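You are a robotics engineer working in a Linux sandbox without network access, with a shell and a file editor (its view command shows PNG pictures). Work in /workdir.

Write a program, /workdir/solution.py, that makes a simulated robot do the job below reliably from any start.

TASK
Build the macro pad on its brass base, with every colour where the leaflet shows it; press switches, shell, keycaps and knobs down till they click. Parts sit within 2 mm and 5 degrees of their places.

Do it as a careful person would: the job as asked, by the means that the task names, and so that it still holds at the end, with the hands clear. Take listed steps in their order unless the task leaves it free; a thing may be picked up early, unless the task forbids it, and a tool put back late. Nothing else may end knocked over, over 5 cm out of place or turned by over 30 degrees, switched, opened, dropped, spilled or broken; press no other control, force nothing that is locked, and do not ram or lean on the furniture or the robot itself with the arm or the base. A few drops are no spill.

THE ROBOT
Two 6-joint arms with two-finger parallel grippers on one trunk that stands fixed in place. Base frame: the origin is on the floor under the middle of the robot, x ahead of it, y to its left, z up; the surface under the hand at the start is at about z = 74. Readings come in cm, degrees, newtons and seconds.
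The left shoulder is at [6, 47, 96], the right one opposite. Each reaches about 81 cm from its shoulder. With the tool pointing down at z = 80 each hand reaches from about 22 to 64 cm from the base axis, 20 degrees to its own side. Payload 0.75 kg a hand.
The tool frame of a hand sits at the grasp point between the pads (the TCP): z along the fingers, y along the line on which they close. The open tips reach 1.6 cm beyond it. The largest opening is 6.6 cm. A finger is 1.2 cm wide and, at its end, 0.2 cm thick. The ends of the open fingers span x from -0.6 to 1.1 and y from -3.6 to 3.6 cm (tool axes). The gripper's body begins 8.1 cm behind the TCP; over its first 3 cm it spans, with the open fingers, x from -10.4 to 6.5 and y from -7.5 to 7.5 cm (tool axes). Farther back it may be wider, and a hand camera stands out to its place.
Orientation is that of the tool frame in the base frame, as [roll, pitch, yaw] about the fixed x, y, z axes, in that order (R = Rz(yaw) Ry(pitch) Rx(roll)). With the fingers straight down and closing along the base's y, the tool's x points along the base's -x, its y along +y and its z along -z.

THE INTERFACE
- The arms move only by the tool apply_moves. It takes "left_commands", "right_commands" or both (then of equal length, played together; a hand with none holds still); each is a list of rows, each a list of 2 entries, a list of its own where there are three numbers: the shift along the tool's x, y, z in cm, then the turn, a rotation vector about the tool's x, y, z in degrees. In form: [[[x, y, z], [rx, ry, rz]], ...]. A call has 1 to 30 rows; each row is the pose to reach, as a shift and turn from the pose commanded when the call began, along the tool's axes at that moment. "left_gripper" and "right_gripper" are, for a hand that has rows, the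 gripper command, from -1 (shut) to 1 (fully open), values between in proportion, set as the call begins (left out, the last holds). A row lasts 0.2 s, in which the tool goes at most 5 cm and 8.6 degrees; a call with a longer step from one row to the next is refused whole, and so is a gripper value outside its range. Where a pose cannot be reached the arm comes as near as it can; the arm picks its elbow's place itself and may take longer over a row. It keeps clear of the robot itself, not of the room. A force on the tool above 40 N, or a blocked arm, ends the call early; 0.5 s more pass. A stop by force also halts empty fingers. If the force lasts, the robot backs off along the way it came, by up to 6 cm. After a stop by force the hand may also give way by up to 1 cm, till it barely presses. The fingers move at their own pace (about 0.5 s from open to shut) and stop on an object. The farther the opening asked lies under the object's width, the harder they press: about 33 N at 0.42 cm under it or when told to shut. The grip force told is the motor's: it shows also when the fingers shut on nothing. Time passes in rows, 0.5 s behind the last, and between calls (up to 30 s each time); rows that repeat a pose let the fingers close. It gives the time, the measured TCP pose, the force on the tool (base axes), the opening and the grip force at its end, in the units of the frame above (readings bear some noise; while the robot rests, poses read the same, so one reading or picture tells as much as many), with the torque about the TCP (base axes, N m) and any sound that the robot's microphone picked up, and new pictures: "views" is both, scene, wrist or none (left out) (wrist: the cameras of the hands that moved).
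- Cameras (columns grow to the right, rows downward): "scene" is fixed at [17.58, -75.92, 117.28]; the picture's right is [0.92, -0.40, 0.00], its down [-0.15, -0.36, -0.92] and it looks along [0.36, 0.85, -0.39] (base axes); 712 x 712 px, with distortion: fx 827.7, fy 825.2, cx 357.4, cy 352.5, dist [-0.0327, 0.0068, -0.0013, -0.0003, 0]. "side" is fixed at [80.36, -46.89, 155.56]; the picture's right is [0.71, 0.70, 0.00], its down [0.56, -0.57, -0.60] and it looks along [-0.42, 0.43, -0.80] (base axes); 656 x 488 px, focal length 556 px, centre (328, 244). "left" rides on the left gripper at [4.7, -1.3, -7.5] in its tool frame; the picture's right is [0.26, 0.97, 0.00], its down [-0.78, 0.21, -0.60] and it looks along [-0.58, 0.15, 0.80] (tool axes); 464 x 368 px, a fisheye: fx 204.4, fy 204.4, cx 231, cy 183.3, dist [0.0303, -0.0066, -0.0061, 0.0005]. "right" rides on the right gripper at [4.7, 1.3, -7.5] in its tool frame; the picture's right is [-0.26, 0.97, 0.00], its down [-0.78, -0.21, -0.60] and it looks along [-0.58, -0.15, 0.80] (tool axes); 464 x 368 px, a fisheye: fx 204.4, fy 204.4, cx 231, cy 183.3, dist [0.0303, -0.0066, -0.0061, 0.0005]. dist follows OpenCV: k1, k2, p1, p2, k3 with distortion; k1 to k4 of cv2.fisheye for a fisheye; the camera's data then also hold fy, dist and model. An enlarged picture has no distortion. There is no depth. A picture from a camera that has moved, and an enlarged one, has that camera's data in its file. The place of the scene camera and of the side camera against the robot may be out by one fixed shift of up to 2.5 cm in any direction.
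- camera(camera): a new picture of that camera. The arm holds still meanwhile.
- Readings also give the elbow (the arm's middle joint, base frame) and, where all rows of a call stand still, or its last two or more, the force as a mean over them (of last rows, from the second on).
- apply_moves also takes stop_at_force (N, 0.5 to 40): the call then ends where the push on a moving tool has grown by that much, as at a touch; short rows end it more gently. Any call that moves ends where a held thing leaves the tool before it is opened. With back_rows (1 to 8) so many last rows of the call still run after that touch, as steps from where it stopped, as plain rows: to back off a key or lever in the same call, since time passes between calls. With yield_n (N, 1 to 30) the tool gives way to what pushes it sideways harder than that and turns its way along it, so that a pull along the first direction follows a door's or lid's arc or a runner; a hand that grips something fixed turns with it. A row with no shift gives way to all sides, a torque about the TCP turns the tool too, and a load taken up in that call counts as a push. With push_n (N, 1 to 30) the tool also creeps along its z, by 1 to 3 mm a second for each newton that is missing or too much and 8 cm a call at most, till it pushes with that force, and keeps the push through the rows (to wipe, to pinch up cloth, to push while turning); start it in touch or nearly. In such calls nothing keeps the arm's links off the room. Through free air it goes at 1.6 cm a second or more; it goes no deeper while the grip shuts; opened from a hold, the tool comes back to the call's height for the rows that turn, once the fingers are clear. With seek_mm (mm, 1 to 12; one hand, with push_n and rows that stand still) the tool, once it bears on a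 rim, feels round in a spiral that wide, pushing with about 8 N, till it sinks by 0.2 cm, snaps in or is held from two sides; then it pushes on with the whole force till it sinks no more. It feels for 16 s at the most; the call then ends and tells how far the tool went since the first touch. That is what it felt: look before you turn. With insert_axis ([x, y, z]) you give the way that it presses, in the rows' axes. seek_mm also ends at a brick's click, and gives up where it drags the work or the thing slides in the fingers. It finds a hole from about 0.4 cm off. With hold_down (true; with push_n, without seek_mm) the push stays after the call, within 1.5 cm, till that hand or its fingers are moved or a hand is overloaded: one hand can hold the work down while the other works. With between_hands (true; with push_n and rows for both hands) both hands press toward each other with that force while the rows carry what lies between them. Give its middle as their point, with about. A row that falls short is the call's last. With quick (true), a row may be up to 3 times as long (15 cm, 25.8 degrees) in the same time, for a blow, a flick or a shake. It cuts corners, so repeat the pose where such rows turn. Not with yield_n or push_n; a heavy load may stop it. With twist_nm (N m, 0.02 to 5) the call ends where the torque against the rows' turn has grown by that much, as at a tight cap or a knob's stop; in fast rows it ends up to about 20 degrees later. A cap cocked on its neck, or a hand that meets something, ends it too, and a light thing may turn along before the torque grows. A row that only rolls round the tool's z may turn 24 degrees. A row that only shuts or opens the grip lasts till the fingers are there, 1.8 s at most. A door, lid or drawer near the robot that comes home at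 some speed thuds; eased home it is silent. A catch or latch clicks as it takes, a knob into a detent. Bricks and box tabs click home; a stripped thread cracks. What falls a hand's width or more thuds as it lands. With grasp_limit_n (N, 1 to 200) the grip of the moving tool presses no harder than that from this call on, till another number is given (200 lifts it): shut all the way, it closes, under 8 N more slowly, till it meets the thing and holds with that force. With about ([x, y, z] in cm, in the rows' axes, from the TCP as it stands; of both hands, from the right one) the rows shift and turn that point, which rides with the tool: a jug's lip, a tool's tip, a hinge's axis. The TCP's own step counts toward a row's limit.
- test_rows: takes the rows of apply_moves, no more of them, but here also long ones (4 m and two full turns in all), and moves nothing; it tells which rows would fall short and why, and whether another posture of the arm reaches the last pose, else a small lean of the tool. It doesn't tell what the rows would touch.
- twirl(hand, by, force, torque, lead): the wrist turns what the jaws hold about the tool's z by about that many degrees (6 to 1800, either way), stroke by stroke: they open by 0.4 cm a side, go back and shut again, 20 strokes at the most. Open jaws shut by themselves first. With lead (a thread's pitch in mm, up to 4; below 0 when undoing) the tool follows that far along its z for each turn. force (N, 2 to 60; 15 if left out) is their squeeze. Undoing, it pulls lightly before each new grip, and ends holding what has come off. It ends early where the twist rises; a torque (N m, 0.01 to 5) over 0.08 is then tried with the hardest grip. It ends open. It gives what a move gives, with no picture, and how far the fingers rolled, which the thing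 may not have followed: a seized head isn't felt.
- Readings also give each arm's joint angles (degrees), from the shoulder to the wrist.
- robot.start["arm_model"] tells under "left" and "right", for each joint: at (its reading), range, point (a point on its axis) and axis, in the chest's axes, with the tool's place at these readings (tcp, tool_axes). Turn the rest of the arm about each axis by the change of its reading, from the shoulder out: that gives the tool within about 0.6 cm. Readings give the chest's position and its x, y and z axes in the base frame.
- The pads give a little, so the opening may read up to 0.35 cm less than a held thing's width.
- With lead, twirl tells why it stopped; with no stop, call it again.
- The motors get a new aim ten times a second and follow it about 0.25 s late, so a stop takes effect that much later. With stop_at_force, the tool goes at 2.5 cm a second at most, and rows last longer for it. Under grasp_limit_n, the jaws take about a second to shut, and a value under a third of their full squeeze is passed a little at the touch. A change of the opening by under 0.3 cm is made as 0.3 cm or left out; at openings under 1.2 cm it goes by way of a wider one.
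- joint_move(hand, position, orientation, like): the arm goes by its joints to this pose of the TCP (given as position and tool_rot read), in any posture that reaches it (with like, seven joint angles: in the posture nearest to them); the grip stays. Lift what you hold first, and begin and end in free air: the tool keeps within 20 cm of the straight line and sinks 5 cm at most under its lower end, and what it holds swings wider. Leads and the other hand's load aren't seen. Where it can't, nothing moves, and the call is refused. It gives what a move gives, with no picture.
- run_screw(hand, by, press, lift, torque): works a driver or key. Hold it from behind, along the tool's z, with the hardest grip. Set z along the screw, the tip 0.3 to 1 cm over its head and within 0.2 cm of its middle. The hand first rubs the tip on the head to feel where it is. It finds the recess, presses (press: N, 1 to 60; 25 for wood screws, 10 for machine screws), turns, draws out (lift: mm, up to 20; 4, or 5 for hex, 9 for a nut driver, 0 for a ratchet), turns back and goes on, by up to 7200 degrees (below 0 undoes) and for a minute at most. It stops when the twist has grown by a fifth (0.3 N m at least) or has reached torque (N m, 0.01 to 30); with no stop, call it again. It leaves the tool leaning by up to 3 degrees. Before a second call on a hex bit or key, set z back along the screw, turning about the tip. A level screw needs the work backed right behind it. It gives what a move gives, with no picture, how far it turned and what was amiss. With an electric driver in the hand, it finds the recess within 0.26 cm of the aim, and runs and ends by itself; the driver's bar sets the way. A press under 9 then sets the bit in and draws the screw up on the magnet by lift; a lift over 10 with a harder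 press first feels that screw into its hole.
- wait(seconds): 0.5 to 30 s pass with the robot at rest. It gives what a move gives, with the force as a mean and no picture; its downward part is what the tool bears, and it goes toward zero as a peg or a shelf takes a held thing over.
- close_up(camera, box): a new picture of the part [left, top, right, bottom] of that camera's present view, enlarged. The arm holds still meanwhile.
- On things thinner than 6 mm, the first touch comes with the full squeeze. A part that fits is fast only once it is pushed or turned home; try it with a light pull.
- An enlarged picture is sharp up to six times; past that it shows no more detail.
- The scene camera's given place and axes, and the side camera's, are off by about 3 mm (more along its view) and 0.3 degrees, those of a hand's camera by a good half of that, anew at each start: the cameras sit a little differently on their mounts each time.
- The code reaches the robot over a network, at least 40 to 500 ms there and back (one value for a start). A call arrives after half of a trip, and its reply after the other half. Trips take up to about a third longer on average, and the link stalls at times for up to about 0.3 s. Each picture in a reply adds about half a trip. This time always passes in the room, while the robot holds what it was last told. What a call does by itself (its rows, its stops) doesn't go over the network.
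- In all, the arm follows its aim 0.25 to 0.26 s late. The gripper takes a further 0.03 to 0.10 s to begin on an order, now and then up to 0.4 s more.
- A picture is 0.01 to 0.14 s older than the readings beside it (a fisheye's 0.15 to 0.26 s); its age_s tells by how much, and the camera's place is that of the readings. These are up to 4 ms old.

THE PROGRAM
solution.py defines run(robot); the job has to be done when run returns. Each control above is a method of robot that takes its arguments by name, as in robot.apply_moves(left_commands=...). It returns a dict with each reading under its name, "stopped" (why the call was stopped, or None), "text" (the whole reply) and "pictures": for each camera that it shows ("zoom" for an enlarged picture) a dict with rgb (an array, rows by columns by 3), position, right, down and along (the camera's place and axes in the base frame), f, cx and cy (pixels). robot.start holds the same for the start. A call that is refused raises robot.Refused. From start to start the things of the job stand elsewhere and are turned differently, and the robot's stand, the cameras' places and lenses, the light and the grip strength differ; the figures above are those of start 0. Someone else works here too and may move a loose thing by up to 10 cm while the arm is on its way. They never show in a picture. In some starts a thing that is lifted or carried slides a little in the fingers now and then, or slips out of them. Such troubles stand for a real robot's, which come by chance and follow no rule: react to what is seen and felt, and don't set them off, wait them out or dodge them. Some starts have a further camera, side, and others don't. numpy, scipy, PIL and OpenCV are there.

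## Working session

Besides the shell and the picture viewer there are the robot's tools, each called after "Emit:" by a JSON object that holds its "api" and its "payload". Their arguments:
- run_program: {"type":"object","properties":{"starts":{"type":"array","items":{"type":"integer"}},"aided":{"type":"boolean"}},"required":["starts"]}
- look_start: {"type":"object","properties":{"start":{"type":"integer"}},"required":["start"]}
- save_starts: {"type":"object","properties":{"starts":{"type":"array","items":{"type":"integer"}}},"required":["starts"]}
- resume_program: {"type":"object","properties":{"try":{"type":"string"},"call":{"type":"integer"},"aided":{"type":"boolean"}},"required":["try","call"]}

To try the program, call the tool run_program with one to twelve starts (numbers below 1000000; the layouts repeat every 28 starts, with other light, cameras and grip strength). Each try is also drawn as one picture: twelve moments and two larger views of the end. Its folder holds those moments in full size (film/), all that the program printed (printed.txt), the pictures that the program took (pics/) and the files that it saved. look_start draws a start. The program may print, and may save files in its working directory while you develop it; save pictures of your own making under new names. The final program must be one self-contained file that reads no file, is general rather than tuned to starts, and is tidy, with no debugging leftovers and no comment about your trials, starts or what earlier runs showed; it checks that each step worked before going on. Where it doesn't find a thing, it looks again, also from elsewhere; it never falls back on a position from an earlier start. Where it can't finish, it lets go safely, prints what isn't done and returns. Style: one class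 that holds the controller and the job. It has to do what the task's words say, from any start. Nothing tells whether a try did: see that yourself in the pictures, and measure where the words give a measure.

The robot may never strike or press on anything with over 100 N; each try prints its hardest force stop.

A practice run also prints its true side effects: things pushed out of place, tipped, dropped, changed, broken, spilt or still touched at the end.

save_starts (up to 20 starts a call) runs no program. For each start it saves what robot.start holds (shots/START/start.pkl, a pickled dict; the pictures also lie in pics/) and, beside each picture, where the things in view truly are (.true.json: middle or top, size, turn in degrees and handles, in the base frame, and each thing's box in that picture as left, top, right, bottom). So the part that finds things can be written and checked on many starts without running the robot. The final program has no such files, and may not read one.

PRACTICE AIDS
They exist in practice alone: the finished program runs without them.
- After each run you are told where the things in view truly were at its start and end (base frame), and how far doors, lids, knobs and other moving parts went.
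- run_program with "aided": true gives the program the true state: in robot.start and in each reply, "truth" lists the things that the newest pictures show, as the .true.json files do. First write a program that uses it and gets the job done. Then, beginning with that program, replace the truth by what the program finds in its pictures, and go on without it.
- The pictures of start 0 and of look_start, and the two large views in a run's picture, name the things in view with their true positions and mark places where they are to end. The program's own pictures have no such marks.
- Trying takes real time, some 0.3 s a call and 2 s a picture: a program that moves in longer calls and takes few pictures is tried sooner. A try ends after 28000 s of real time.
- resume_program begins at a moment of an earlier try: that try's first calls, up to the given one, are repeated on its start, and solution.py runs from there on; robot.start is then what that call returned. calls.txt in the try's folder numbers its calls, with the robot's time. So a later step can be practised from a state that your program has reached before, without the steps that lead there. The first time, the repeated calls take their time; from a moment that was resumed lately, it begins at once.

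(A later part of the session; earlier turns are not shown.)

```bash
cd /workdir; cat src/00_head.py src/10_geometry.py src/20_parts.py
```

```text
"""Builds the macro pad on its brass base."""
from types import SimpleNamespace

import cv2
import numpy as np
from scipy.spatial import ConvexHull
from scipy.spatial.transform import Rotation

PIXEL_CENTRE = 0.5

# ---------------------------------------------------------------- frames

def frame(p=(0, 0, 0), turn=(0, 0, 0)):
    """Rigid transform from a place (cm) and a rotation vector (degrees)."""
    T = np.eye(4)
    T[:3, :3] = Rotation.from_rotvec(turn, degrees=True).as_matrix()
    T[:3, 3] = p
    return T


def inv(T):
    out = np.eye(4)
    out[:3, :3] = T[:3, :3].T
    out[:3, 3] = -T[:3, :3].T @ T[:3, 3]
    return out


def apply(T, points):
    return np.asarray(points, float) @ T[:3, :3].T + T[:3, 3]


def turn_of(T):
    return Rotation.from_matrix(T[:3, :3]).as_rotvec(degrees=True)


def yaw_of(T):
    return np.degrees(np.arctan2(T[1, 0], T[0, 0]))


def tilt_of(T):
    return np.degrees(np.arccos(np.clip(T[2, 2], -1, 1)))


def wrap(angle):
    return (angle + 180) % 360 - 180


def shifted(T, by):
    return frame(by) @ T


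def levelled(T, z):
    return frame((*T[:2, 3], z), (0, 0, yaw_of(T)))


def apart(a, b):
    """Distance between two places, seen from above."""
    return np.hypot(a[0] - b[0], a[1] - b[1])


def unit(v):
    return v / (np.linalg.norm(v, axis=-1, keepdims=True) + 1e-12)


# ---------------------------------------------------------------- shapes
# A shape is a set of convex solids, which hide what lies behind them, and of
# points along its edges. An edge point is a row of: place, direction, the
# normals of the two faces that meet there, 1 for a crease or 0 for an edge
# that shows in outline only, and the length of edge that the point stands for.

def shape(*pieces):
    return SimpleNamespace(edges=np.vstack([np.zeros((0, 14))] + [p.edges for p in pieces]),
                           solids=[s for p in pieces for s in p.solids])


def edge_points(a, b, n1, n2, crease, step):
    length = np.linalg.norm(b - a)
    if length < 1e-4:
        return np.zeros((0, 14))
    n = max(1, int(np.ceil(length / step - 0.013)))
    places = a + np.outer((np.arange(n) + 0.5) / n, b - a)
    return np.hstack([places, np.tile(np.r_[(b - a) / length, n1, n2, crease, length / n], (n, 1))])


def solid(points):
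    points = np.asarray(points, float)
    planes = np.unique(np.round(ConvexHull(points).equations, 4), axis=0)
    middle = (points.min(0) + points.max(0)) / 2
    hull = SimpleNamespace(planes=planes, middle=middle, radius=np.linalg.norm(points - middle, axis=1).max())
    return SimpleNamespace(edges=np.zeros((0, 14)), solids=[hull])


def block(xs, ys, zs):
    return solid([(x, y, z) for x in xs for y in ys for z in zs])


def outline(z, hx, hy, r, at=(0, 0)):
    """Corners of a rounded rectangle; with r = hx = hy it is a circle."""
    angles = np.radians(np.linspace(0, 90, 7))
    quarters = [np.c_[sx * (hx - r) + r * np.cos(angles + k * np.pi / 2),
                      sy * (hy - r) + r * np.sin(angles + k * np.pi / 2)]
                for k, (sx, sy) in enumerate([(1, 1), (-1, 1), (-1, -1), (1, -1)])]
    flat = np.vstack(quarters) + at
    return np.c_[flat, np.full(len(flat), z)]


def body(rings, creases, sharp=0, step=0.1, hides=True):
    """Convex body through anticlockwise rings of corners, from the lowest ring to the highest."""
    rings = np.array(rings, float)
    rings = rings[:, np.linalg.norm(np.roll(rings, -1, 1) - rings, axis=2).max(0) > 1e-4]
    ahead = np.roll(rings, -1, 1)
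    sides = unit(np.cross(ahead[1:] - rings[:-1], rings[1:] - ahead[:-1]))
    cap = np.tile([0, 0, 1.0], (1, rings.shape[1], 1))
    faces = np.concatenate([-cap, sides, cap])
    rows = []
    for k, crease in enumerate(creases):
        for i in range(rings.shape[1]):
            rows.append(edge_points(rings[k, i], ahead[k, i], faces[k, i], faces[k + 1, i], crease, step))
            if k:
                rows.append(edge_points(rings[k - 1, i], rings[k, i], faces[k, i - 1], faces[k, i], sharp, step))
    return SimpleNamespace(edges=np.vstack(rows), solids=solid(rings.reshape(-1, 3)).solids if hides else [])


def loft(levels, at=(0, 0), step=0.1, hides=True):
    """Convex body through level outlines, each (z, half x, half y, corner radius, crease)."""
    return body([outline(*level[:4], at) for level in levels], [level[4] for level in levels], 0, step, hides)


def slab(z0, z1, hx, hy, r, at=(0, 0), step=0.1, foot=1, hides=True):
    return loft([(z0, hx, hy, r, foot), (z1, hx, hy, r, 1)], at, step, hides)


def drawn(corners, step=0.1):
    """Closed line on a face that looks up: the rim of a hole or a printed mark."""
    corners, up = np.asarray(corners, float), np.array([0, 0, 1.0])
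    rows = [edge_points(a, b, up, up, 1, step) for a, b in zip(corners, np.roll(corners, -1, 0))]
    return SimpleNamespace(edges=np.vstack(rows), solids=[])


def moved(form, T):
    edges = form.edges.copy()
    edges[:, :3] = apply(T, edges[:, :3])
    for k in (3, 6, 9):
        edges[:, k:k + 3] = edges[:, k:k + 3] @ T[:3, :3].T
    return SimpleNamespace(edges=edges, solids=[
        SimpleNamespace(planes=s.planes @ inv(T), middle=apply(T, s.middle), radius=s.radius) for s in form.solids])


def grown(form, by):
    """The solids of a shape, each made larger all round."""
    return SimpleNamespace(edges=form.edges, solids=[
        SimpleNamespace(planes=s.planes - (0, 0, 0, by), middle=s.middle, radius=s.radius + 2 * by) for s in form.solids])


def hidden(form, eye, points):
    """Which points the solids of a shape hide from an eye, all in the shape's frame."""
    out = np.zeros(len(points), bool)
    rays = points - eye
    length = np.linalg.norm(rays, axis=1)
    rays = rays / length[:, None]
    for s in form.solids:
        reach = s.middle - eye
        near = np.flatnonzero(~out & (reach @ reach - (rays @ reach) ** 2 < s.radius ** 2))
        if len(near):
            slope = rays[near] @ s.planes[:, :3].T
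            cross = -(s.planes[:, :3] @ eye + s.planes[:, 3] + 0.006) / np.where(np.abs(slope) < 1e-9, 1e-9, slope)
            enter = np.where(slope < 0, cross, 0).max(1)
            leave = np.minimum(np.where(slope >= 0, cross, np.inf).min(1), length[near])
            out[near[enter < leave]] = True
    return out


def clearance(form, points):
    """About how far the nearest of the points lies outside the solids of a shape."""
    return min((points @ s.planes[:, :3].T + s.planes[:, 3]).max(1).min() for s in form.solids)


def doubt_of(shift, turn):
    """Covariance of a pose that may be off by about these amounts (cm, degrees) along and about its own axes."""
    return np.diag(np.r_[np.broadcast_to(shift, 3), np.broadcast_to(turn, 3)] ** 2.0)


def lever(T):
    """How a small shift and turn of a frame that stands at T show in the frame around it."""
    out = np.zeros((6, 6))
    out[:3, :3] = out[3:, 3:] = T[:3, :3]
    out[:3, 3:] = np.radians(np.cross(np.eye(3), T[:3, 3])) @ T[:3, :3]
    return out


def change_of(T):
    return np.r_[T[:3, 3], turn_of(T)]


# ---------------------------------------------------------------- the hand and the parts

def finger_shape(opening):
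    """Both fingers in the tool frame: two wedges, and blocks for their knuckles."""
    pieces = []
    for side in (1, -1):
        rings = []
        for z, x0, x1, y0, y1 in ((-3.48, -1.92, 1.84, 0.5, 2.41), (1.52, -0.11, 0.88, 0.007, 0.195)):
            ya, yb = sorted([side * (opening / 2 + y0), side * (opening / 2 + y1)])
            rings.append([(x0, ya, z), (x1, ya, z), (x1, yb, z), (x0, yb, z)])
        pieces.append(body(rings, [0, 1], sharp=1))
        knuckle = ((0.6, -3.2), (2.0, -3.2), (3.2, -4.9), (3.3, -6.3), (2.3, -7.3), (0.6, -7.3))
        pieces.append(solid([(x, side * (opening / 2 + y), z) for x, z in knuckle for y in (0.48, 2.7)]))
        pieces.append(block((-3.2, 2.0), (side * (opening / 2 + 0.48), side * (opening / 2 + 2.7)), (-8, -3.4)))
    return shape(*pieces, block((-10.4, 2.0), (-7.5, 7.5), (-11, -7.9)))



# A part's own frame has z up from its underside. On the pad, x runs from the keys to the knobs.
PITCH = 1.905
SLOTS = [-6.4 + PITCH * k for k in range(5)]
SHAFTS = [3.9, 6.7]
PINS = [(-8.0, -1.2), (8.0, -1.2)]
FINE = 0.05


def ring(z, r, at=(0, 0), step=0.1):
    return drawn(outline(z, r, r, r, at), step)


def post(levels, at=(0, 0), step=0.1):
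    """Round body through levels of (z, radius, crease)."""
    return loft([(z, r, r, r, crease) for z, r, crease in levels], at, step)


def fourfold(z, corners):
    """Printed mark made of a quarter's corners, repeated round the middle."""
    turns = [(1, 0), (0, 1), (-1, 0), (0, -1)]
    return drawn([(c * x - s * y, s * x + c * y, z) for c, s in turns for x, y in corners], FINE)


def base_shape():
    posts = [(x, y) for x in (-8, 8) for y in (-1.2, 1.2)] + [(0, -1.4), (0, 1.4)]
    return shape(loft([(0.16, 9.1, 2.6, 0.45, 1), (1.04, 9.1, 2.6, 0.45, 0), (1.09, 9.05, 2.55, 0.4, 1)]),
                 *[post([(1.09, 0.41, 1), (1.5, 0.41, 1)], at) for at in posts],
                 *[post([(1.5, 0.19, 0), (1.97, 0.19, 0), (2.3, 0.04, 0)], at) for at in PINS])


def board_shape():
    return shape(slab(0, 0.16, 8.6, 2.1, 0.3, foot=0),
                 *[ring(0.16, r, at) for at in PINS for r in (0.22, 0.373)],
                 *[ring(0.16, 0.22, (x, 0)) for x in SLOTS],
                 *[slab(0.16, 0.76, 0.58, 0.58, 0.02, (x, 0)) for x in SHAFTS],
                 *[post([(0.76, 0.305, 0), (2.17, 0.305, 0), (2.35, 0.2, 1)], (x, 0)) for x in SHAFTS])


def plate_shape():
    return shape(slab(0.35, 0.5, 8.6, 2.1, 0.3, foot=0), block((-8.5, 8.5), (-2, 2), (0.02, 0.35)),
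                 *[ring(0.5, 0.22, at) for at in PINS],
                 *[drawn(outline(0.5, 0.71, 0.71, 0.01, (x, 0))) for x in SLOTS + SHAFTS])


def shell_shape():
    return shape(slab(0, 1.6, 9.1, 2.6, 0.45), drawn(outline(1.6, 4.81, 1.02, 0.02, (SLOTS[2], 0))),
                 *[ring(1.6, 0.44, (x, 0)) for x in SHAFTS])


def switch_shape():
    return shape(loft([(0, 0.6, 0.6, 0.05, 1), (0.15, 0.69, 0.69, 0.05, 0), (0.5, 0.69, 0.69, 0.05, 0)], step=FINE),
                 slab(0.5, 0.607, 0.78, 0.78, 0.02, step=FINE),
                 loft([(0.607, 0.695, 0.695, 0.09, 1), (1.12, 0.641, 0.641, 0.09, 1), (1.18, 0.58, 0.58, 0.06, 0)],
                      step=FINE),
                 slab(1.18, 1.52, 0.2, 0.062, 0.01, step=FINE, foot=0),
                 slab(1.18, 1.52, 0.062, 0.2, 0.01, step=FINE, foot=0),
                 drawn(outline(1.18, 0.34, 0.34, 0.01), FINE))


def keycap_shape(colour):
    top = 1.175
    mark = {"red": ring(top, 0.35, step=FINE),
            "yellow": fourfold(top, [(0.46, 0), (0.11, 0.11)]),
            "green": fourfold(top, [(0.41, -0.1), (0.41, 0.1), (0.1, 0.1)]),
            "blue": fourfold(top, [(0.41, 0)]),
            "grey": fourfold(top, [(0.295, 0.295)])}[colour]
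    levels = [(0, 0.904, 0.904, 0.08, 1), (0.522, 0.884, 0.884, 0.09, 0), (1.1, 0.755, 0.755, 0.21, 0),
              (top, 0.653, 0.653, 0.17, 0)]
    hollow = moved(shape(drawn(outline(0, 0.775, 0.775, 0.06), FINE), ring(-0.12, 0.288, step=FINE)), DOWN)
    return shape(loft(levels, step=FINE, hides=False), mark, hollow,
                 solid(np.vstack([outline(max(z, 0.12), hx, hy, r) for z, hx, hy, r, _ in levels])))


def knob_shape():
    return post([(0, 0.942, 1), (1.4, 0.942, 1), (1.49, 0.851, 1)], step=FINE)


def tray_shape(hx, hy, rails):
    """A floor with a rim round it and rails on it, each rail given by its spans in x and y."""
    rims = [((s * hx, s * (hx - 0.3)), (-hy, hy)) for s in (1, -1)] + [((-hx, hx), (s * hy, s * (hy - 0.3))) for s in (1, -1)]
    return shape(slab(0, 1.4, hx, hy, 0.6, step=0.3, hides=False), block((-hx, hx), (-hy, hy), (0, 0.4)),
                 *[block(*rim, (0, 1.4)) for rim in rims], *[block(*rail, (0, 1.2)) for rail in rails])


# Each colour as the logarithms of red and blue over green, and of its brightness over the table's.
TONES = {"teal": (-0.83, 0.01, -0.3), "orange": (0.53, -0.59, 0), "purple": (0.37, 0.68, -0.2), "pink": (0.43, 0.21, 0),
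         "white": (0, 0, 0.05), "red": (0.68, 0, 0), "yellow": (0.09, -0.79, 0.1), "green": (-0.53, -0.35, -0.2),
         "blue": (-0.24, 0.46, 0), "grey": (0, 0.03, -0.2), "gold": (0.13, -0.42, -0.1), "silver": (0, 0, -0.1),
         "brass": (0.24, -0.77, -0.15), "cream": (0.03, -0.03, 0.15), "black": (0, 0, -0.9)}

# half: half its length and width; corner: their radius; face: height of the outline that shows from above;
# rest: how high above the table it usually lies; period: the turn after which it looks the same;
# good: the least score that a fit of its shape must have; tips: height of the fingertips that hold it;
# squeeze: their force; seat: its height on the base; entry: how far above that it starts to mate;
# free: how near to its seat it must slide unforced; button: where a fingertip presses it till it clicks.
KINDS = {name: dict(zip("half corner face rest period good tips squeeze seat entry free button".split(), row))
         for name, *row in [
    ("base", (9.1, 2.6), 0.45, 1.0, 0.0, 360, 0.5, 0.5, 200, 0.0, 0.0, 0.0, None),
    ("case tray", (11.75, 12.75), 0.6, 1.2, 0.0, 180, 0.55, 0.75, 200, 0.0, 0.0, 0.0, None),
    ("key tray", (11.75, 8.75), 0.6, 1.2, 0.0, 180, 0.55, 0.75, 200, 0.0, 0.0, 0.0, None),
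    ("board", (8.6, 2.1), 0.3, 0.2, 1.2, 360, 0.55, -0.3, 200, 1.5, 0.9, 0.25, None),
    ("plate", (8.6, 2.1), 0.3, 0.5, 1.2, 360, 0.6, 0.05, 200, 1.66, 0.85, 0.2, None),
    ("switch", (0.78, 0.78), 0.1, 0.7, 1.2, 90, 0.3, 0.38, 15, 1.66, 0.8, 0.3, (0, 0, 1.52)),
    ("shell", (9.1, 2.6), 0.45, 1.5, 1.2, 360, 0.6, 0.65, 200, 1.1, 2.1, 0.45, (0, -1.8, 1.6)),
    ("keycap", (0.9, 0.9), 0.1, 0.5, 0.4, 90, 0.5, 0.22, 20, 2.76, 0.7, 0.25, (0, 0, 1.17)),
    ("knob", (0.95, 0.95), 0.95, 1.0, 0.4, 0, 0.42, 0.55, 200, 2.88, 1.0, 0.3, (0, 0, 1.5))]}


def things_of_the_job():
    """The base, the two trays, and then the parts in the leaflet's order, each at its place along the base."""
    switches = zip(("teal", "orange", "purple", "pink", "white"), SLOTS)
    keycaps = zip(("red", "yellow", "green", "blue", "grey"), SLOTS)
    rows = [("brass", "base", base_shape(), 0),
            ("black", "case tray", tray_shape(11.75, 12.75, [((x - 0.3, x + 0.3), (-11.8, 11.8)) for x in (-5, 5)]), 0),
            ("black", "key tray", tray_shape(11.75, 8.75, [((-9.9, 9.9), (4.4, 5.6))]), 0),
            ("green", "board", board_shape(), 0), ("silver", "plate", plate_shape(), 0),
            *[(colour, "switch", switch_shape(), x) for colour, x in switches], ("cream", "shell", shell_shape(), 0),
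            *[(colour, "keycap", keycap_shape(colour), x) for colour, x in keycaps],
            *[(colour, "knob", knob_shape(), x) for colour, x in zip(("gold", "silver"), SHAFTS)]]
    return [SimpleNamespace(name=f"{colour} {kind}", colour=colour, kind=kind, form=form, pose=None, known=False,
                            small=KINDS[kind]["half"][0] < 2, top=form.edges[:, 2].max(), home=None, clicked=False,
                            place=frame((x, 0, KINDS[kind]["seat"])), **KINDS[kind])
            for colour, kind, form, x in rows]
```

```bash
cd /workdir; cat src/30_vision.py
```

```text
# ---------------------------------------------------------------- pictures

def view_of(picture):
    """A picture with its camera's place and the colour slopes that edges are sought in."""
    T = np.eye(4)
    T[:3, :3] = Rotation.from_matrix(np.array([picture[k] for k in ("right", "down", "along")]).T).as_matrix()
    T[:3, 3] = picture["position"]
    rgb = np.ascontiguousarray(picture["rgb"], np.uint8)
    return SimpleNamespace(rgb=rgb, T=T, f=np.array([picture["f"], picture.get("fy", picture["f"])], float),
                           c=np.array([picture["cx"], picture["cy"]], float) - PIXEL_CENTRE,
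                           model=picture.get("model"), dist=picture.get("dist"), slopes=None)


def halved(view):
    rows, columns = (n // 2 for n in view.rgb.shape[:2])
    rgb = cv2.resize(view.rgb[:2 * rows, :2 * columns], (columns, rows), interpolation=cv2.INTER_AREA)
    return SimpleNamespace(**{**vars(view), "rgb": rgb, "f": view.f / 2, "c": (view.c - 0.5) / 2, "slopes": None})


def project(view, points):
    """Pixels of points given in the camera's own frame."""
    x, y, z = np.moveaxis(points, -1, 0)
    if view.model == "fisheye":
        rho = np.hypot(x, y) + 1e-9
        theta = np.arctan2(rho, z)
        scale = np.minimum(theta, 1.4)
        scale = theta * (1 + sum(k * scale ** (2 * i + 2) for i, k in enumerate(view.dist))) / rho
        x, y = x * scale, y * scale
    else:
        z = np.maximum(z, 1e-3)
        x, y = x / z, y / z
        if view.model == "radial":
            k1, k2, p1, p2, k3 = view.dist
            r = np.minimum(x * x + y * y, 1.0)
            s = 1 + k1 * r + k2 * r ** 2 + k3 * r ** 3
            x, y = x * s + 2 * p1 * x * y + p2 * (r + 2 * x * x), y * s + p1 * (r + 2 * y * y) + 2 * p2 * x * y
    return np.stack([x, y], -1) * view.f + view.c


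def in_picture(view, pixels, margin=4):
    rows, columns = view.rgb.shape[:2]
    inside = (pixels > margin).all(-1) & (pixels < np.array([columns, rows]) - 1 - margin).all(-1)
    if view.model == "fisheye":
        inside &= np.linalg.norm(pixels - view.c, axis=-1) < columns * 0.475
    return inside


def sample(image, pixels):
    pixels = pixels.astype(np.float32)
    return cv2.remap(image, pixels[..., 0], pixels[..., 1], cv2.INTER_LINEAR, borderMode=cv2.BORDER_REPLICATE)


def slopes_of(view):
    if view.slopes is None:
        light = cv2.GaussianBlur(view.rgb.astype(np.float32), (0, 0), 0.9)
        level = np.sqrt(light + 6)
        grey = level.mean(2, keepdims=True)
        level = grey + 1.6 * (level - grey)
        view.slopes = [cv2.Sobel(level, cv2.CV_32F, *d, ksize=3) / 8 for d in ((1, 0), (0, 1))]
    return view.slopes


def seen_edges(view, form, pose, others, gap=4.0):
    """Edge points of a shape that a view should show, about `gap` pixels apart.

    Gives their rows in form.edges, pixels, picture normals, how they move along
    these normals as the shape shifts and turns (cm, degrees), and their weights.
    """
    to_camera = inv(view.T) @ pose
    eye = inv(to_camera)[:3, 3]
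    e = form.edges
    look = unit(eye - e[:, :3])
    a, b = (look * e[:, 6:9]).sum(1), (look * e[:, 9:12]).sum(1)
    rows = np.flatnonzero((a * b < 0) | ((e[:, 12] > 0) & (np.minimum(a, b) > 0.05)))
    rows = rows[in_picture(view, project(view, apply(to_camera, e[rows, :3])))]
    places = e[rows, :3]
    pixels = project(view, apply(to_camera, places))
    shift = np.stack([project(view, apply(to_camera, places + 0.01 * d)) - pixels for d in np.eye(3)], -1) / 0.01
    along = np.einsum("nij,nj->ni", shift, e[rows, 3:6])
    length = np.linalg.norm(along, axis=1) * e[rows, 13]
    keep = np.diff(np.floor(np.cumsum(np.r_[0, length]) / gap)) > 0
    keep[keep] = ~hidden(form, eye, places[keep])
    for other, other_pose in others:
        T = inv(other_pose) @ pose
        keep[keep] = ~hidden(other, apply(T, eye), apply(T, places[keep]))
    normal = unit(along[keep])[:, ::-1] * [1, -1]
    move = np.einsum("ni,nij->nj", normal, shift[keep])
    move = np.hstack([move, np.radians(np.cross(places[keep], move))])
    return SimpleNamespace(rows=rows[keep], pixels=pixels[keep], normal=normal, move=move,
                           weight=np.clip(length[keep] / gap, 1, 2))


def edge_peaks(view, points, reach, most=6):
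    """The likeliest picture edges across each point: their offsets in pixels and strengths (0 to 1)."""
    offsets = np.arange(-reach - 1, reach + 2)
    along = points.normal[:, ::-1] * [-1, 1]
    line = points.pixels[:, None] + offsets[None, :, None] * points.normal[:, None]
    gx, gy = (sum(sample(g, line + k * along[:, None]) for k in (-1.5, 0, 1.5)) / 3 for g in slopes_of(view))
    nx, ny = points.normal[:, 0, None, None], points.normal[:, 1, None, None]
    across = np.sqrt(((gx * nx + gy * ny) ** 2).mean(2))
    askew = ((gx * ny - gy * nx) ** 2).mean(2)[:, 1:-1]
    left, mid, right = across[:, :-2], across[:, 1:-1], across[:, 2:]
    strength = (0.75 * mid ** 2 / (mid ** 2 + 0.13 ** 2) + 0.25 * mid / (mid + 0.6)) \
        * np.exp(-askew / (mid ** 2 + 1e-6) / 0.25) * ((mid > left) & (mid >= right))
    strength *= in_picture(view, line[:, 1:-1], 1)
    place = offsets[1:-1] + np.clip(0.5 * (right - left) / (2 * mid - left - right + 1e-9), -0.5, 0.5)
    best = np.argsort(-strength, 1)[:, :most]
    return np.take_along_axis(place, best, 1), np.take_along_axis(strength, best, 1)


def best_shift(move, weight, place, strength, root, rng):
    """Small change of pose that lays most edge points on picture edges, by narrowing random search.

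    The change is root @ u, with u expected to be about normal.
    """
    gain = move @ root
    spread = np.sqrt((gain ** 2).sum(1))
    reach = int(np.abs(place).max()) + 2
    grid = np.arange(-reach, reach + 0.25, 0.5, dtype=np.float32)
    gaps = (grid[None, None] - place[:, :, None].astype(np.float32)) ** 2
    first = np.arange(len(move)) * len(grid)
    pool = np.zeros((1, gain.shape[1]))
    blur = max(1.0, float(np.median(spread)) * 0.35)
    size = 1.2
    for level in range(9):
        table = (strength[:, :, None].astype(np.float32) * np.exp(gaps / (-2 * blur ** 2))).max(1)
        table[:, [0, -1]] = 0
        table = (table - table.mean(1, keepdims=True) * 0.5) * weight[:, None]
        count = 1500 if level == 0 else 500
        noise = rng.normal(size=(count, gain.shape[1]))
        if level:
            stiff = np.eye(gain.shape[1]) / size ** 2 + gain.T @ gain / (len(gain) * blur ** 2) * 3
            noise = noise @ np.linalg.cholesky(np.linalg.inv(stiff)).T
        tries = np.vstack([pool, pool[rng.integers(len(pool), size=count)] + noise * (1 if level else size)])
        cell = np.clip(((tries @ gain.T + reach) * 2 + 0.5).astype(np.int32), 0, len(grid) - 1)
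        score = table.ravel()[cell + first].sum(1) / weight.sum() - 0.004 * (tries ** 2).sum(1)
        pool = tries[np.argsort(-score)[:max(4, 40 - 6 * level)]]
        blur, size = max(1.0, blur * 0.7), size * 0.85
    return root @ pool[0]


def fit(views, form, pose, doubt, others=(), seed=0):
    """Pose of a shape that best lays its edges on those in the views.

    `doubt` is the covariance of the first guess, as a shift and turn in the shape's
    own frame. Gives the pose, its covariance, the share of the edge points that
    found an edge (`score`), and how many more did than would by chance (`evidence`).
    """
    rng, guess = np.random.default_rng(seed), pose
    root = np.linalg.cholesky(doubt)
    belief = np.linalg.inv(doubt)
    for narrow in (1.0, 0.3, 0.1, 0.0, 0.0):
        seen = [(v, seen_edges(v, form, pose, others)) for v in views]
        seen = [(v, s) for v, s in seen if len(s.rows)]
        if sum(len(s.rows) for _, s in seen) < 12:
            return SimpleNamespace(pose=guess, doubt=doubt, score=0.0, evidence=0.0)
        spreads = [narrow * np.median(np.linalg.norm(s.move @ root, axis=1)) for _, s in seen]
        if 0 < narrow < 1 and max(spreads) < 1.5:
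            continue
        for k, (view, points) in enumerate(seen):
            while spreads[k] > 20 and len(points.rows) > 30:
                view, spreads[k] = halved(view), spreads[k] / 2
                points = seen_edges(view, form, pose, others)
            seen[k] = view, points
        seen = [(v, s) for v, s in seen if len(s.rows)]
        move = np.vstack([s.move for _, s in seen])
        weight = np.concatenate([s.weight for _, s in seen])
        back = inv(pose) @ guess
        mean = np.r_[back[:3, 3], turn_of(back)]
        reach = int(np.clip(3 * max(spreads) + 4, 4, 64))
        peaks = [edge_peaks(v, s, reach, 9 if reach > 20 else 4) for v, s in seen]
        place, strength = (np.vstack(p) for p in zip(*peaks))
        change = np.zeros(6)
        if narrow:
            few = slice(None, None, 1 + len(move) // 300)
            change = best_shift(move[few], weight[few], place[few], strength[few], root * narrow, rng)
        for blur in (1.5, 1.2, 1.0, 0.8, 0.8, 0.8):
            miss = place - (move @ change)[:, None]
            like = strength * np.exp(-0.5 * (miss / blur) ** 2)
            share = like / (like.sum(1, keepdims=True) + 0.15)
            pull = share.sum(1) * weight * min(1.0, 60 / weight.sum()) / 0.7 ** 2
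            aim = (share * place).sum(1) / (share.sum(1) + 1e-9)
            info = belief + (move.T * pull) @ move
            change = np.linalg.solve(info, belief @ mean + move.T @ (pull * aim))
        pose = pose @ frame(change[:3], change[3:])
    found = (strength * np.exp(-0.5 * ((place - (move @ change)[:, None]) / 1.2) ** 2)).max(1)
    return SimpleNamespace(pose=pose, doubt=np.linalg.inv(info), score=found @ weight / weight.sum(),
                           evidence=(found - 0.25) @ weight)


def fit_anyhow(views, thing, middle, ray, others):
    """The best fit of a small thing that lies at any tilt and yaw, with its middle near a point of a line of sight."""
    doubt = doubt_of(0.25, 6)
    doubt[:3, :3] += 0.3 * np.outer(unit(ray), unit(ray))
    fits = []
    for tilt in np.linspace(0, 180, 8):
        for yaw in range(0, 360 if tilt % 180 else thing.period or 1, 18):
            pose = frame(middle, (0, 0, yaw)) @ frame(turn=(0, tilt, 0)) @ frame((0, 0, -thing.top / 2))
            own = lever(inv(pose) @ frame(middle))
            fits.append(fit(views, thing.form, pose, own @ doubt @ own.T, others))
    return max(fits, key=lambda found: found.evidence)


def tone_of(rgb):
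    light = np.log(rgb.astype(np.float32) + 12)
    return np.stack([light[..., 0] - light[..., 1], light[..., 2] - light[..., 1], light.max(-1)], -1)


def likeness(tone, colour):
    """How nearly tones, measured against the table's, match a colour (0 to 1)."""
    want = np.array(TONES[colour])
    hue = ((tone[..., :2] - want[:2]) ** 2).sum(-1) / (0.13 + 0.25 * np.hypot(*want[:2])) ** 2
    return np.exp(-0.5 * (hue + ((tone[..., 2] - want[2]) / 0.45) ** 2))


def shown(view, points, others):
    """Pixels of points in the room, and which of them the view shows."""
    pixels = project(view, apply(inv(view.T), points))
    seen = in_picture(view, pixels, 2)
    for form, pose in others:
        seen[seen] = ~hidden(form, apply(inv(pose), view.T[:3, 3]), apply(inv(pose), points[seen]))
    return pixels, seen


def level_grid(middle, reach, cell):
    steps = np.arange(-int(reach / cell), int(reach / cell) + 1) * cell
    return np.stack(np.meshgrid(steps, steps, [0]), -1)[:, :, 0] + middle


def table_tone(view, middle, others):
    """Tone of the bare table round a point: most of what lies there is grey, and the table is the lighter part."""
    pixels, seen = shown(view, level_grid(middle, 22, 0.5), others)
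    tone = tone_of(sample(view.rgb, pixels)[seen])
    return np.r_[np.median(tone[:, :2], 0), np.percentile(tone[:, 2], 75)]


def sightings(view, thing, middle, white, others, most=4, within=18):
    """Scores and level poses of the likeliest places of a thing round a point of the table, by outline and colour."""
    size = np.hypot(*thing.half)
    cell = np.clip(size / 35, 0.13, 0.35)
    grid = level_grid(middle + (0, 0, thing.rest + thing.face), within + size, cell)
    pixels, seen = shown(view, grid, others)
    plan = sample(cv2.GaussianBlur(view.rgb.astype(np.float32), (0, 0), 0.3 + 2 * cell), pixels)
    seen = cv2.erode(seen.astype(np.float32), np.ones((5, 5)))
    gx, gy = (cv2.Sobel(np.sqrt(plan + 6), cv2.CV_32F, *d, ksize=3) / 8 for d in ((1, 0), (0, 1)))
    power = (gx ** 2 + gy ** 2).mean(2) + 0.25 ** 2
    layers = [seen * layer for layer in ((gx ** 2 - gy ** 2).mean(2) / power, (2 * gx * gy).mean(2) / power,
                                         likeness(tone_of(plan) - white, thing.colour))]
    rim = drawn(outline(0, *thing.half, thing.corner), cell / 2).edges
    reach = int(size / cell) + 3
    best, yaws = np.zeros(seen.shape), np.zeros(seen.shape)
    for yaw in np.arange(0, min(max(thing.period, 1), 180), np.degrees(2 * cell / size)):
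        turn = frame(turn=(0, 0, yaw))
        cells = np.round(apply(turn, rim[:, :3])[:, :2] / cell).astype(np.int32) + reach
        twice = 2 * (np.arctan2(rim[:, 4], rim[:, 3]) + np.radians(yaw + 90))
        masks = np.zeros((3, 2 * reach + 1, 2 * reach + 1), np.float32)
        np.add.at(masks[0], (cells[:, 1], cells[:, 0]), np.cos(twice) / len(rim))
        np.add.at(masks[1], (cells[:, 1], cells[:, 0]), np.sin(twice) / len(rim))
        cv2.fillConvexPoly(masks[2], cv2.convexHull(cells), 1)
        masks[2] /= masks[2].sum()
        across, aslant, colour = (cv2.filter2D(layer.astype(np.float32), -1, mask, borderType=cv2.BORDER_CONSTANT)
                                  for layer, mask in zip(layers, masks))
        score = cv2.GaussianBlur(across + aslant, (0, 0), 0.7) * colour
        yaws[score > best] = yaw
        best = np.maximum(best, score)
    found = []
    while len(found) < most and best.max() > max([0.1] + [score / 2.5 for score, _ in found]):
        k = np.unravel_index(best.argmax(), best.shape)
        found.append((best[k], frame(grid[k] - (0, 0, thing.face), (0, 0, yaws[k]))))
        best[np.linalg.norm(grid - grid[k], axis=2) < 1.5 * min(thing.half)] = 0
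    return found


def colour_seen(views, thing, pose, white, others, colours):
    """Which of some colours a thing has, judged where it doesn't glare."""
    pixels = []
    for view in views:
        mask = np.zeros(view.rgb.shape[:2], np.uint8)
        rim = seen_edges(view, thing.form, pose, others).pixels
        if len(rim) > 2:
            cv2.fillConvexPoly(mask, cv2.convexHull(rim.astype(np.int32)), 1)
            pixels.append(view.rgb[cv2.erode(mask, np.ones((7, 7))) > 0])
    pixels = np.vstack(pixels)
    weight = np.where(pixels.max(1) < 235, 1, 0.05)
    hue = (weight @ tone_of(pixels) / (weight.sum() + 1e-9) - white)[:2]
    return min(colours, key=lambda colour: np.linalg.norm(hue - 0.8 * np.array(TONES[colour][:2])))
```

```bash
cd /workdir; cat src/35_arm.py
```

```text
# ---------------------------------------------------------------- arms

JOINTS = [0, 1, 3, 4, 5, 6]
DOWN = frame(turn=(180, 0, 0))


def tool_of(reading, hand):
    T = frame(reading[hand + "_position"])
    T[:3, :3] = Rotation.from_euler("xyz", reading[hand + "_tool_rot"], degrees=True).as_matrix()
    return T


def upright(p, yaw):
    """Tool pointing down at p, with its x axis (the camera's side) at that yaw."""
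    return frame(p, (0, 0, yaw)) @ DOWN


def chain_of(start, hand):
    model = start["arm_model"][hand]
    chest = np.array(start["chest position"])
    tool = frame(chest + model["tcp"])
    tool[:3, :3] = Rotation.from_matrix(np.array(model["tool_axes"]).T).as_matrix()
    at, limits, points, axes = (np.array(model[key], float)[JOINTS] for key in ("at", "range", "point", "axis"))
    axes = unit(axes)
    return SimpleNamespace(at=at, limits=limits, points=points + chest, axes=axes, tool=tool,
                           skews=np.cross(np.eye(3), axes[:, None]))


def forward(chain, joints):
    """Tool pose, and how it shifts (cm) and turns (degrees) for a degree of each joint."""
    T, axes, points = np.eye(4), [], []
    for axis, point, skew, angle in zip(chain.axes, chain.points, chain.skews, np.radians(joints - chain.at)):
        axes.append(T[:3, :3] @ axis)
        points.append(apply(T, point))
        link = np.eye(4)
        link[:3, :3] += np.sin(angle) * skew + (1 - np.cos(angle)) * skew @ skew
        link[:3, 3] = point - link[:3, :3] @ point
        T = T @ link
    T = T @ chain.tool
    return T, np.hstack([np.radians(np.cross(axes, T[:3, 3] - points)), axes]).T


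def gap(T, goal):
    """Shift and turn from one pose to another, in the base's axes."""
    return np.r_[goal[:3, 3] - T[:3, 3], turn_of(goal @ inv(T))]


def backward(chain, goal, joints):
    """Joint angles near the given ones that reach a pose, or None."""
    for _ in range(25):
        T, rates = forward(chain, joints)
        miss = gap(T, goal)
        if np.abs(miss).max() < 1e-4:
            return joints
        step = np.linalg.solve(rates.T @ rates + 1e-7 * np.eye(6), rates.T @ miss)
        joints = joints + step * min(1.0, 20 / np.abs(step).max())
    return None


def between(T, goal, share):
    way = gap(T, goal) * share
    out = frame(turn=way[3:]) @ T
    out[:3, 3] = T[:3, 3] + way[:3]
    return out


def steps_for(T, goal, length, angle):
    way = gap(T, goal)
    return int(np.ceil(max(np.linalg.norm(way[:3]) / length, np.linalg.norm(way[3:]) / angle, 0.5)))
```

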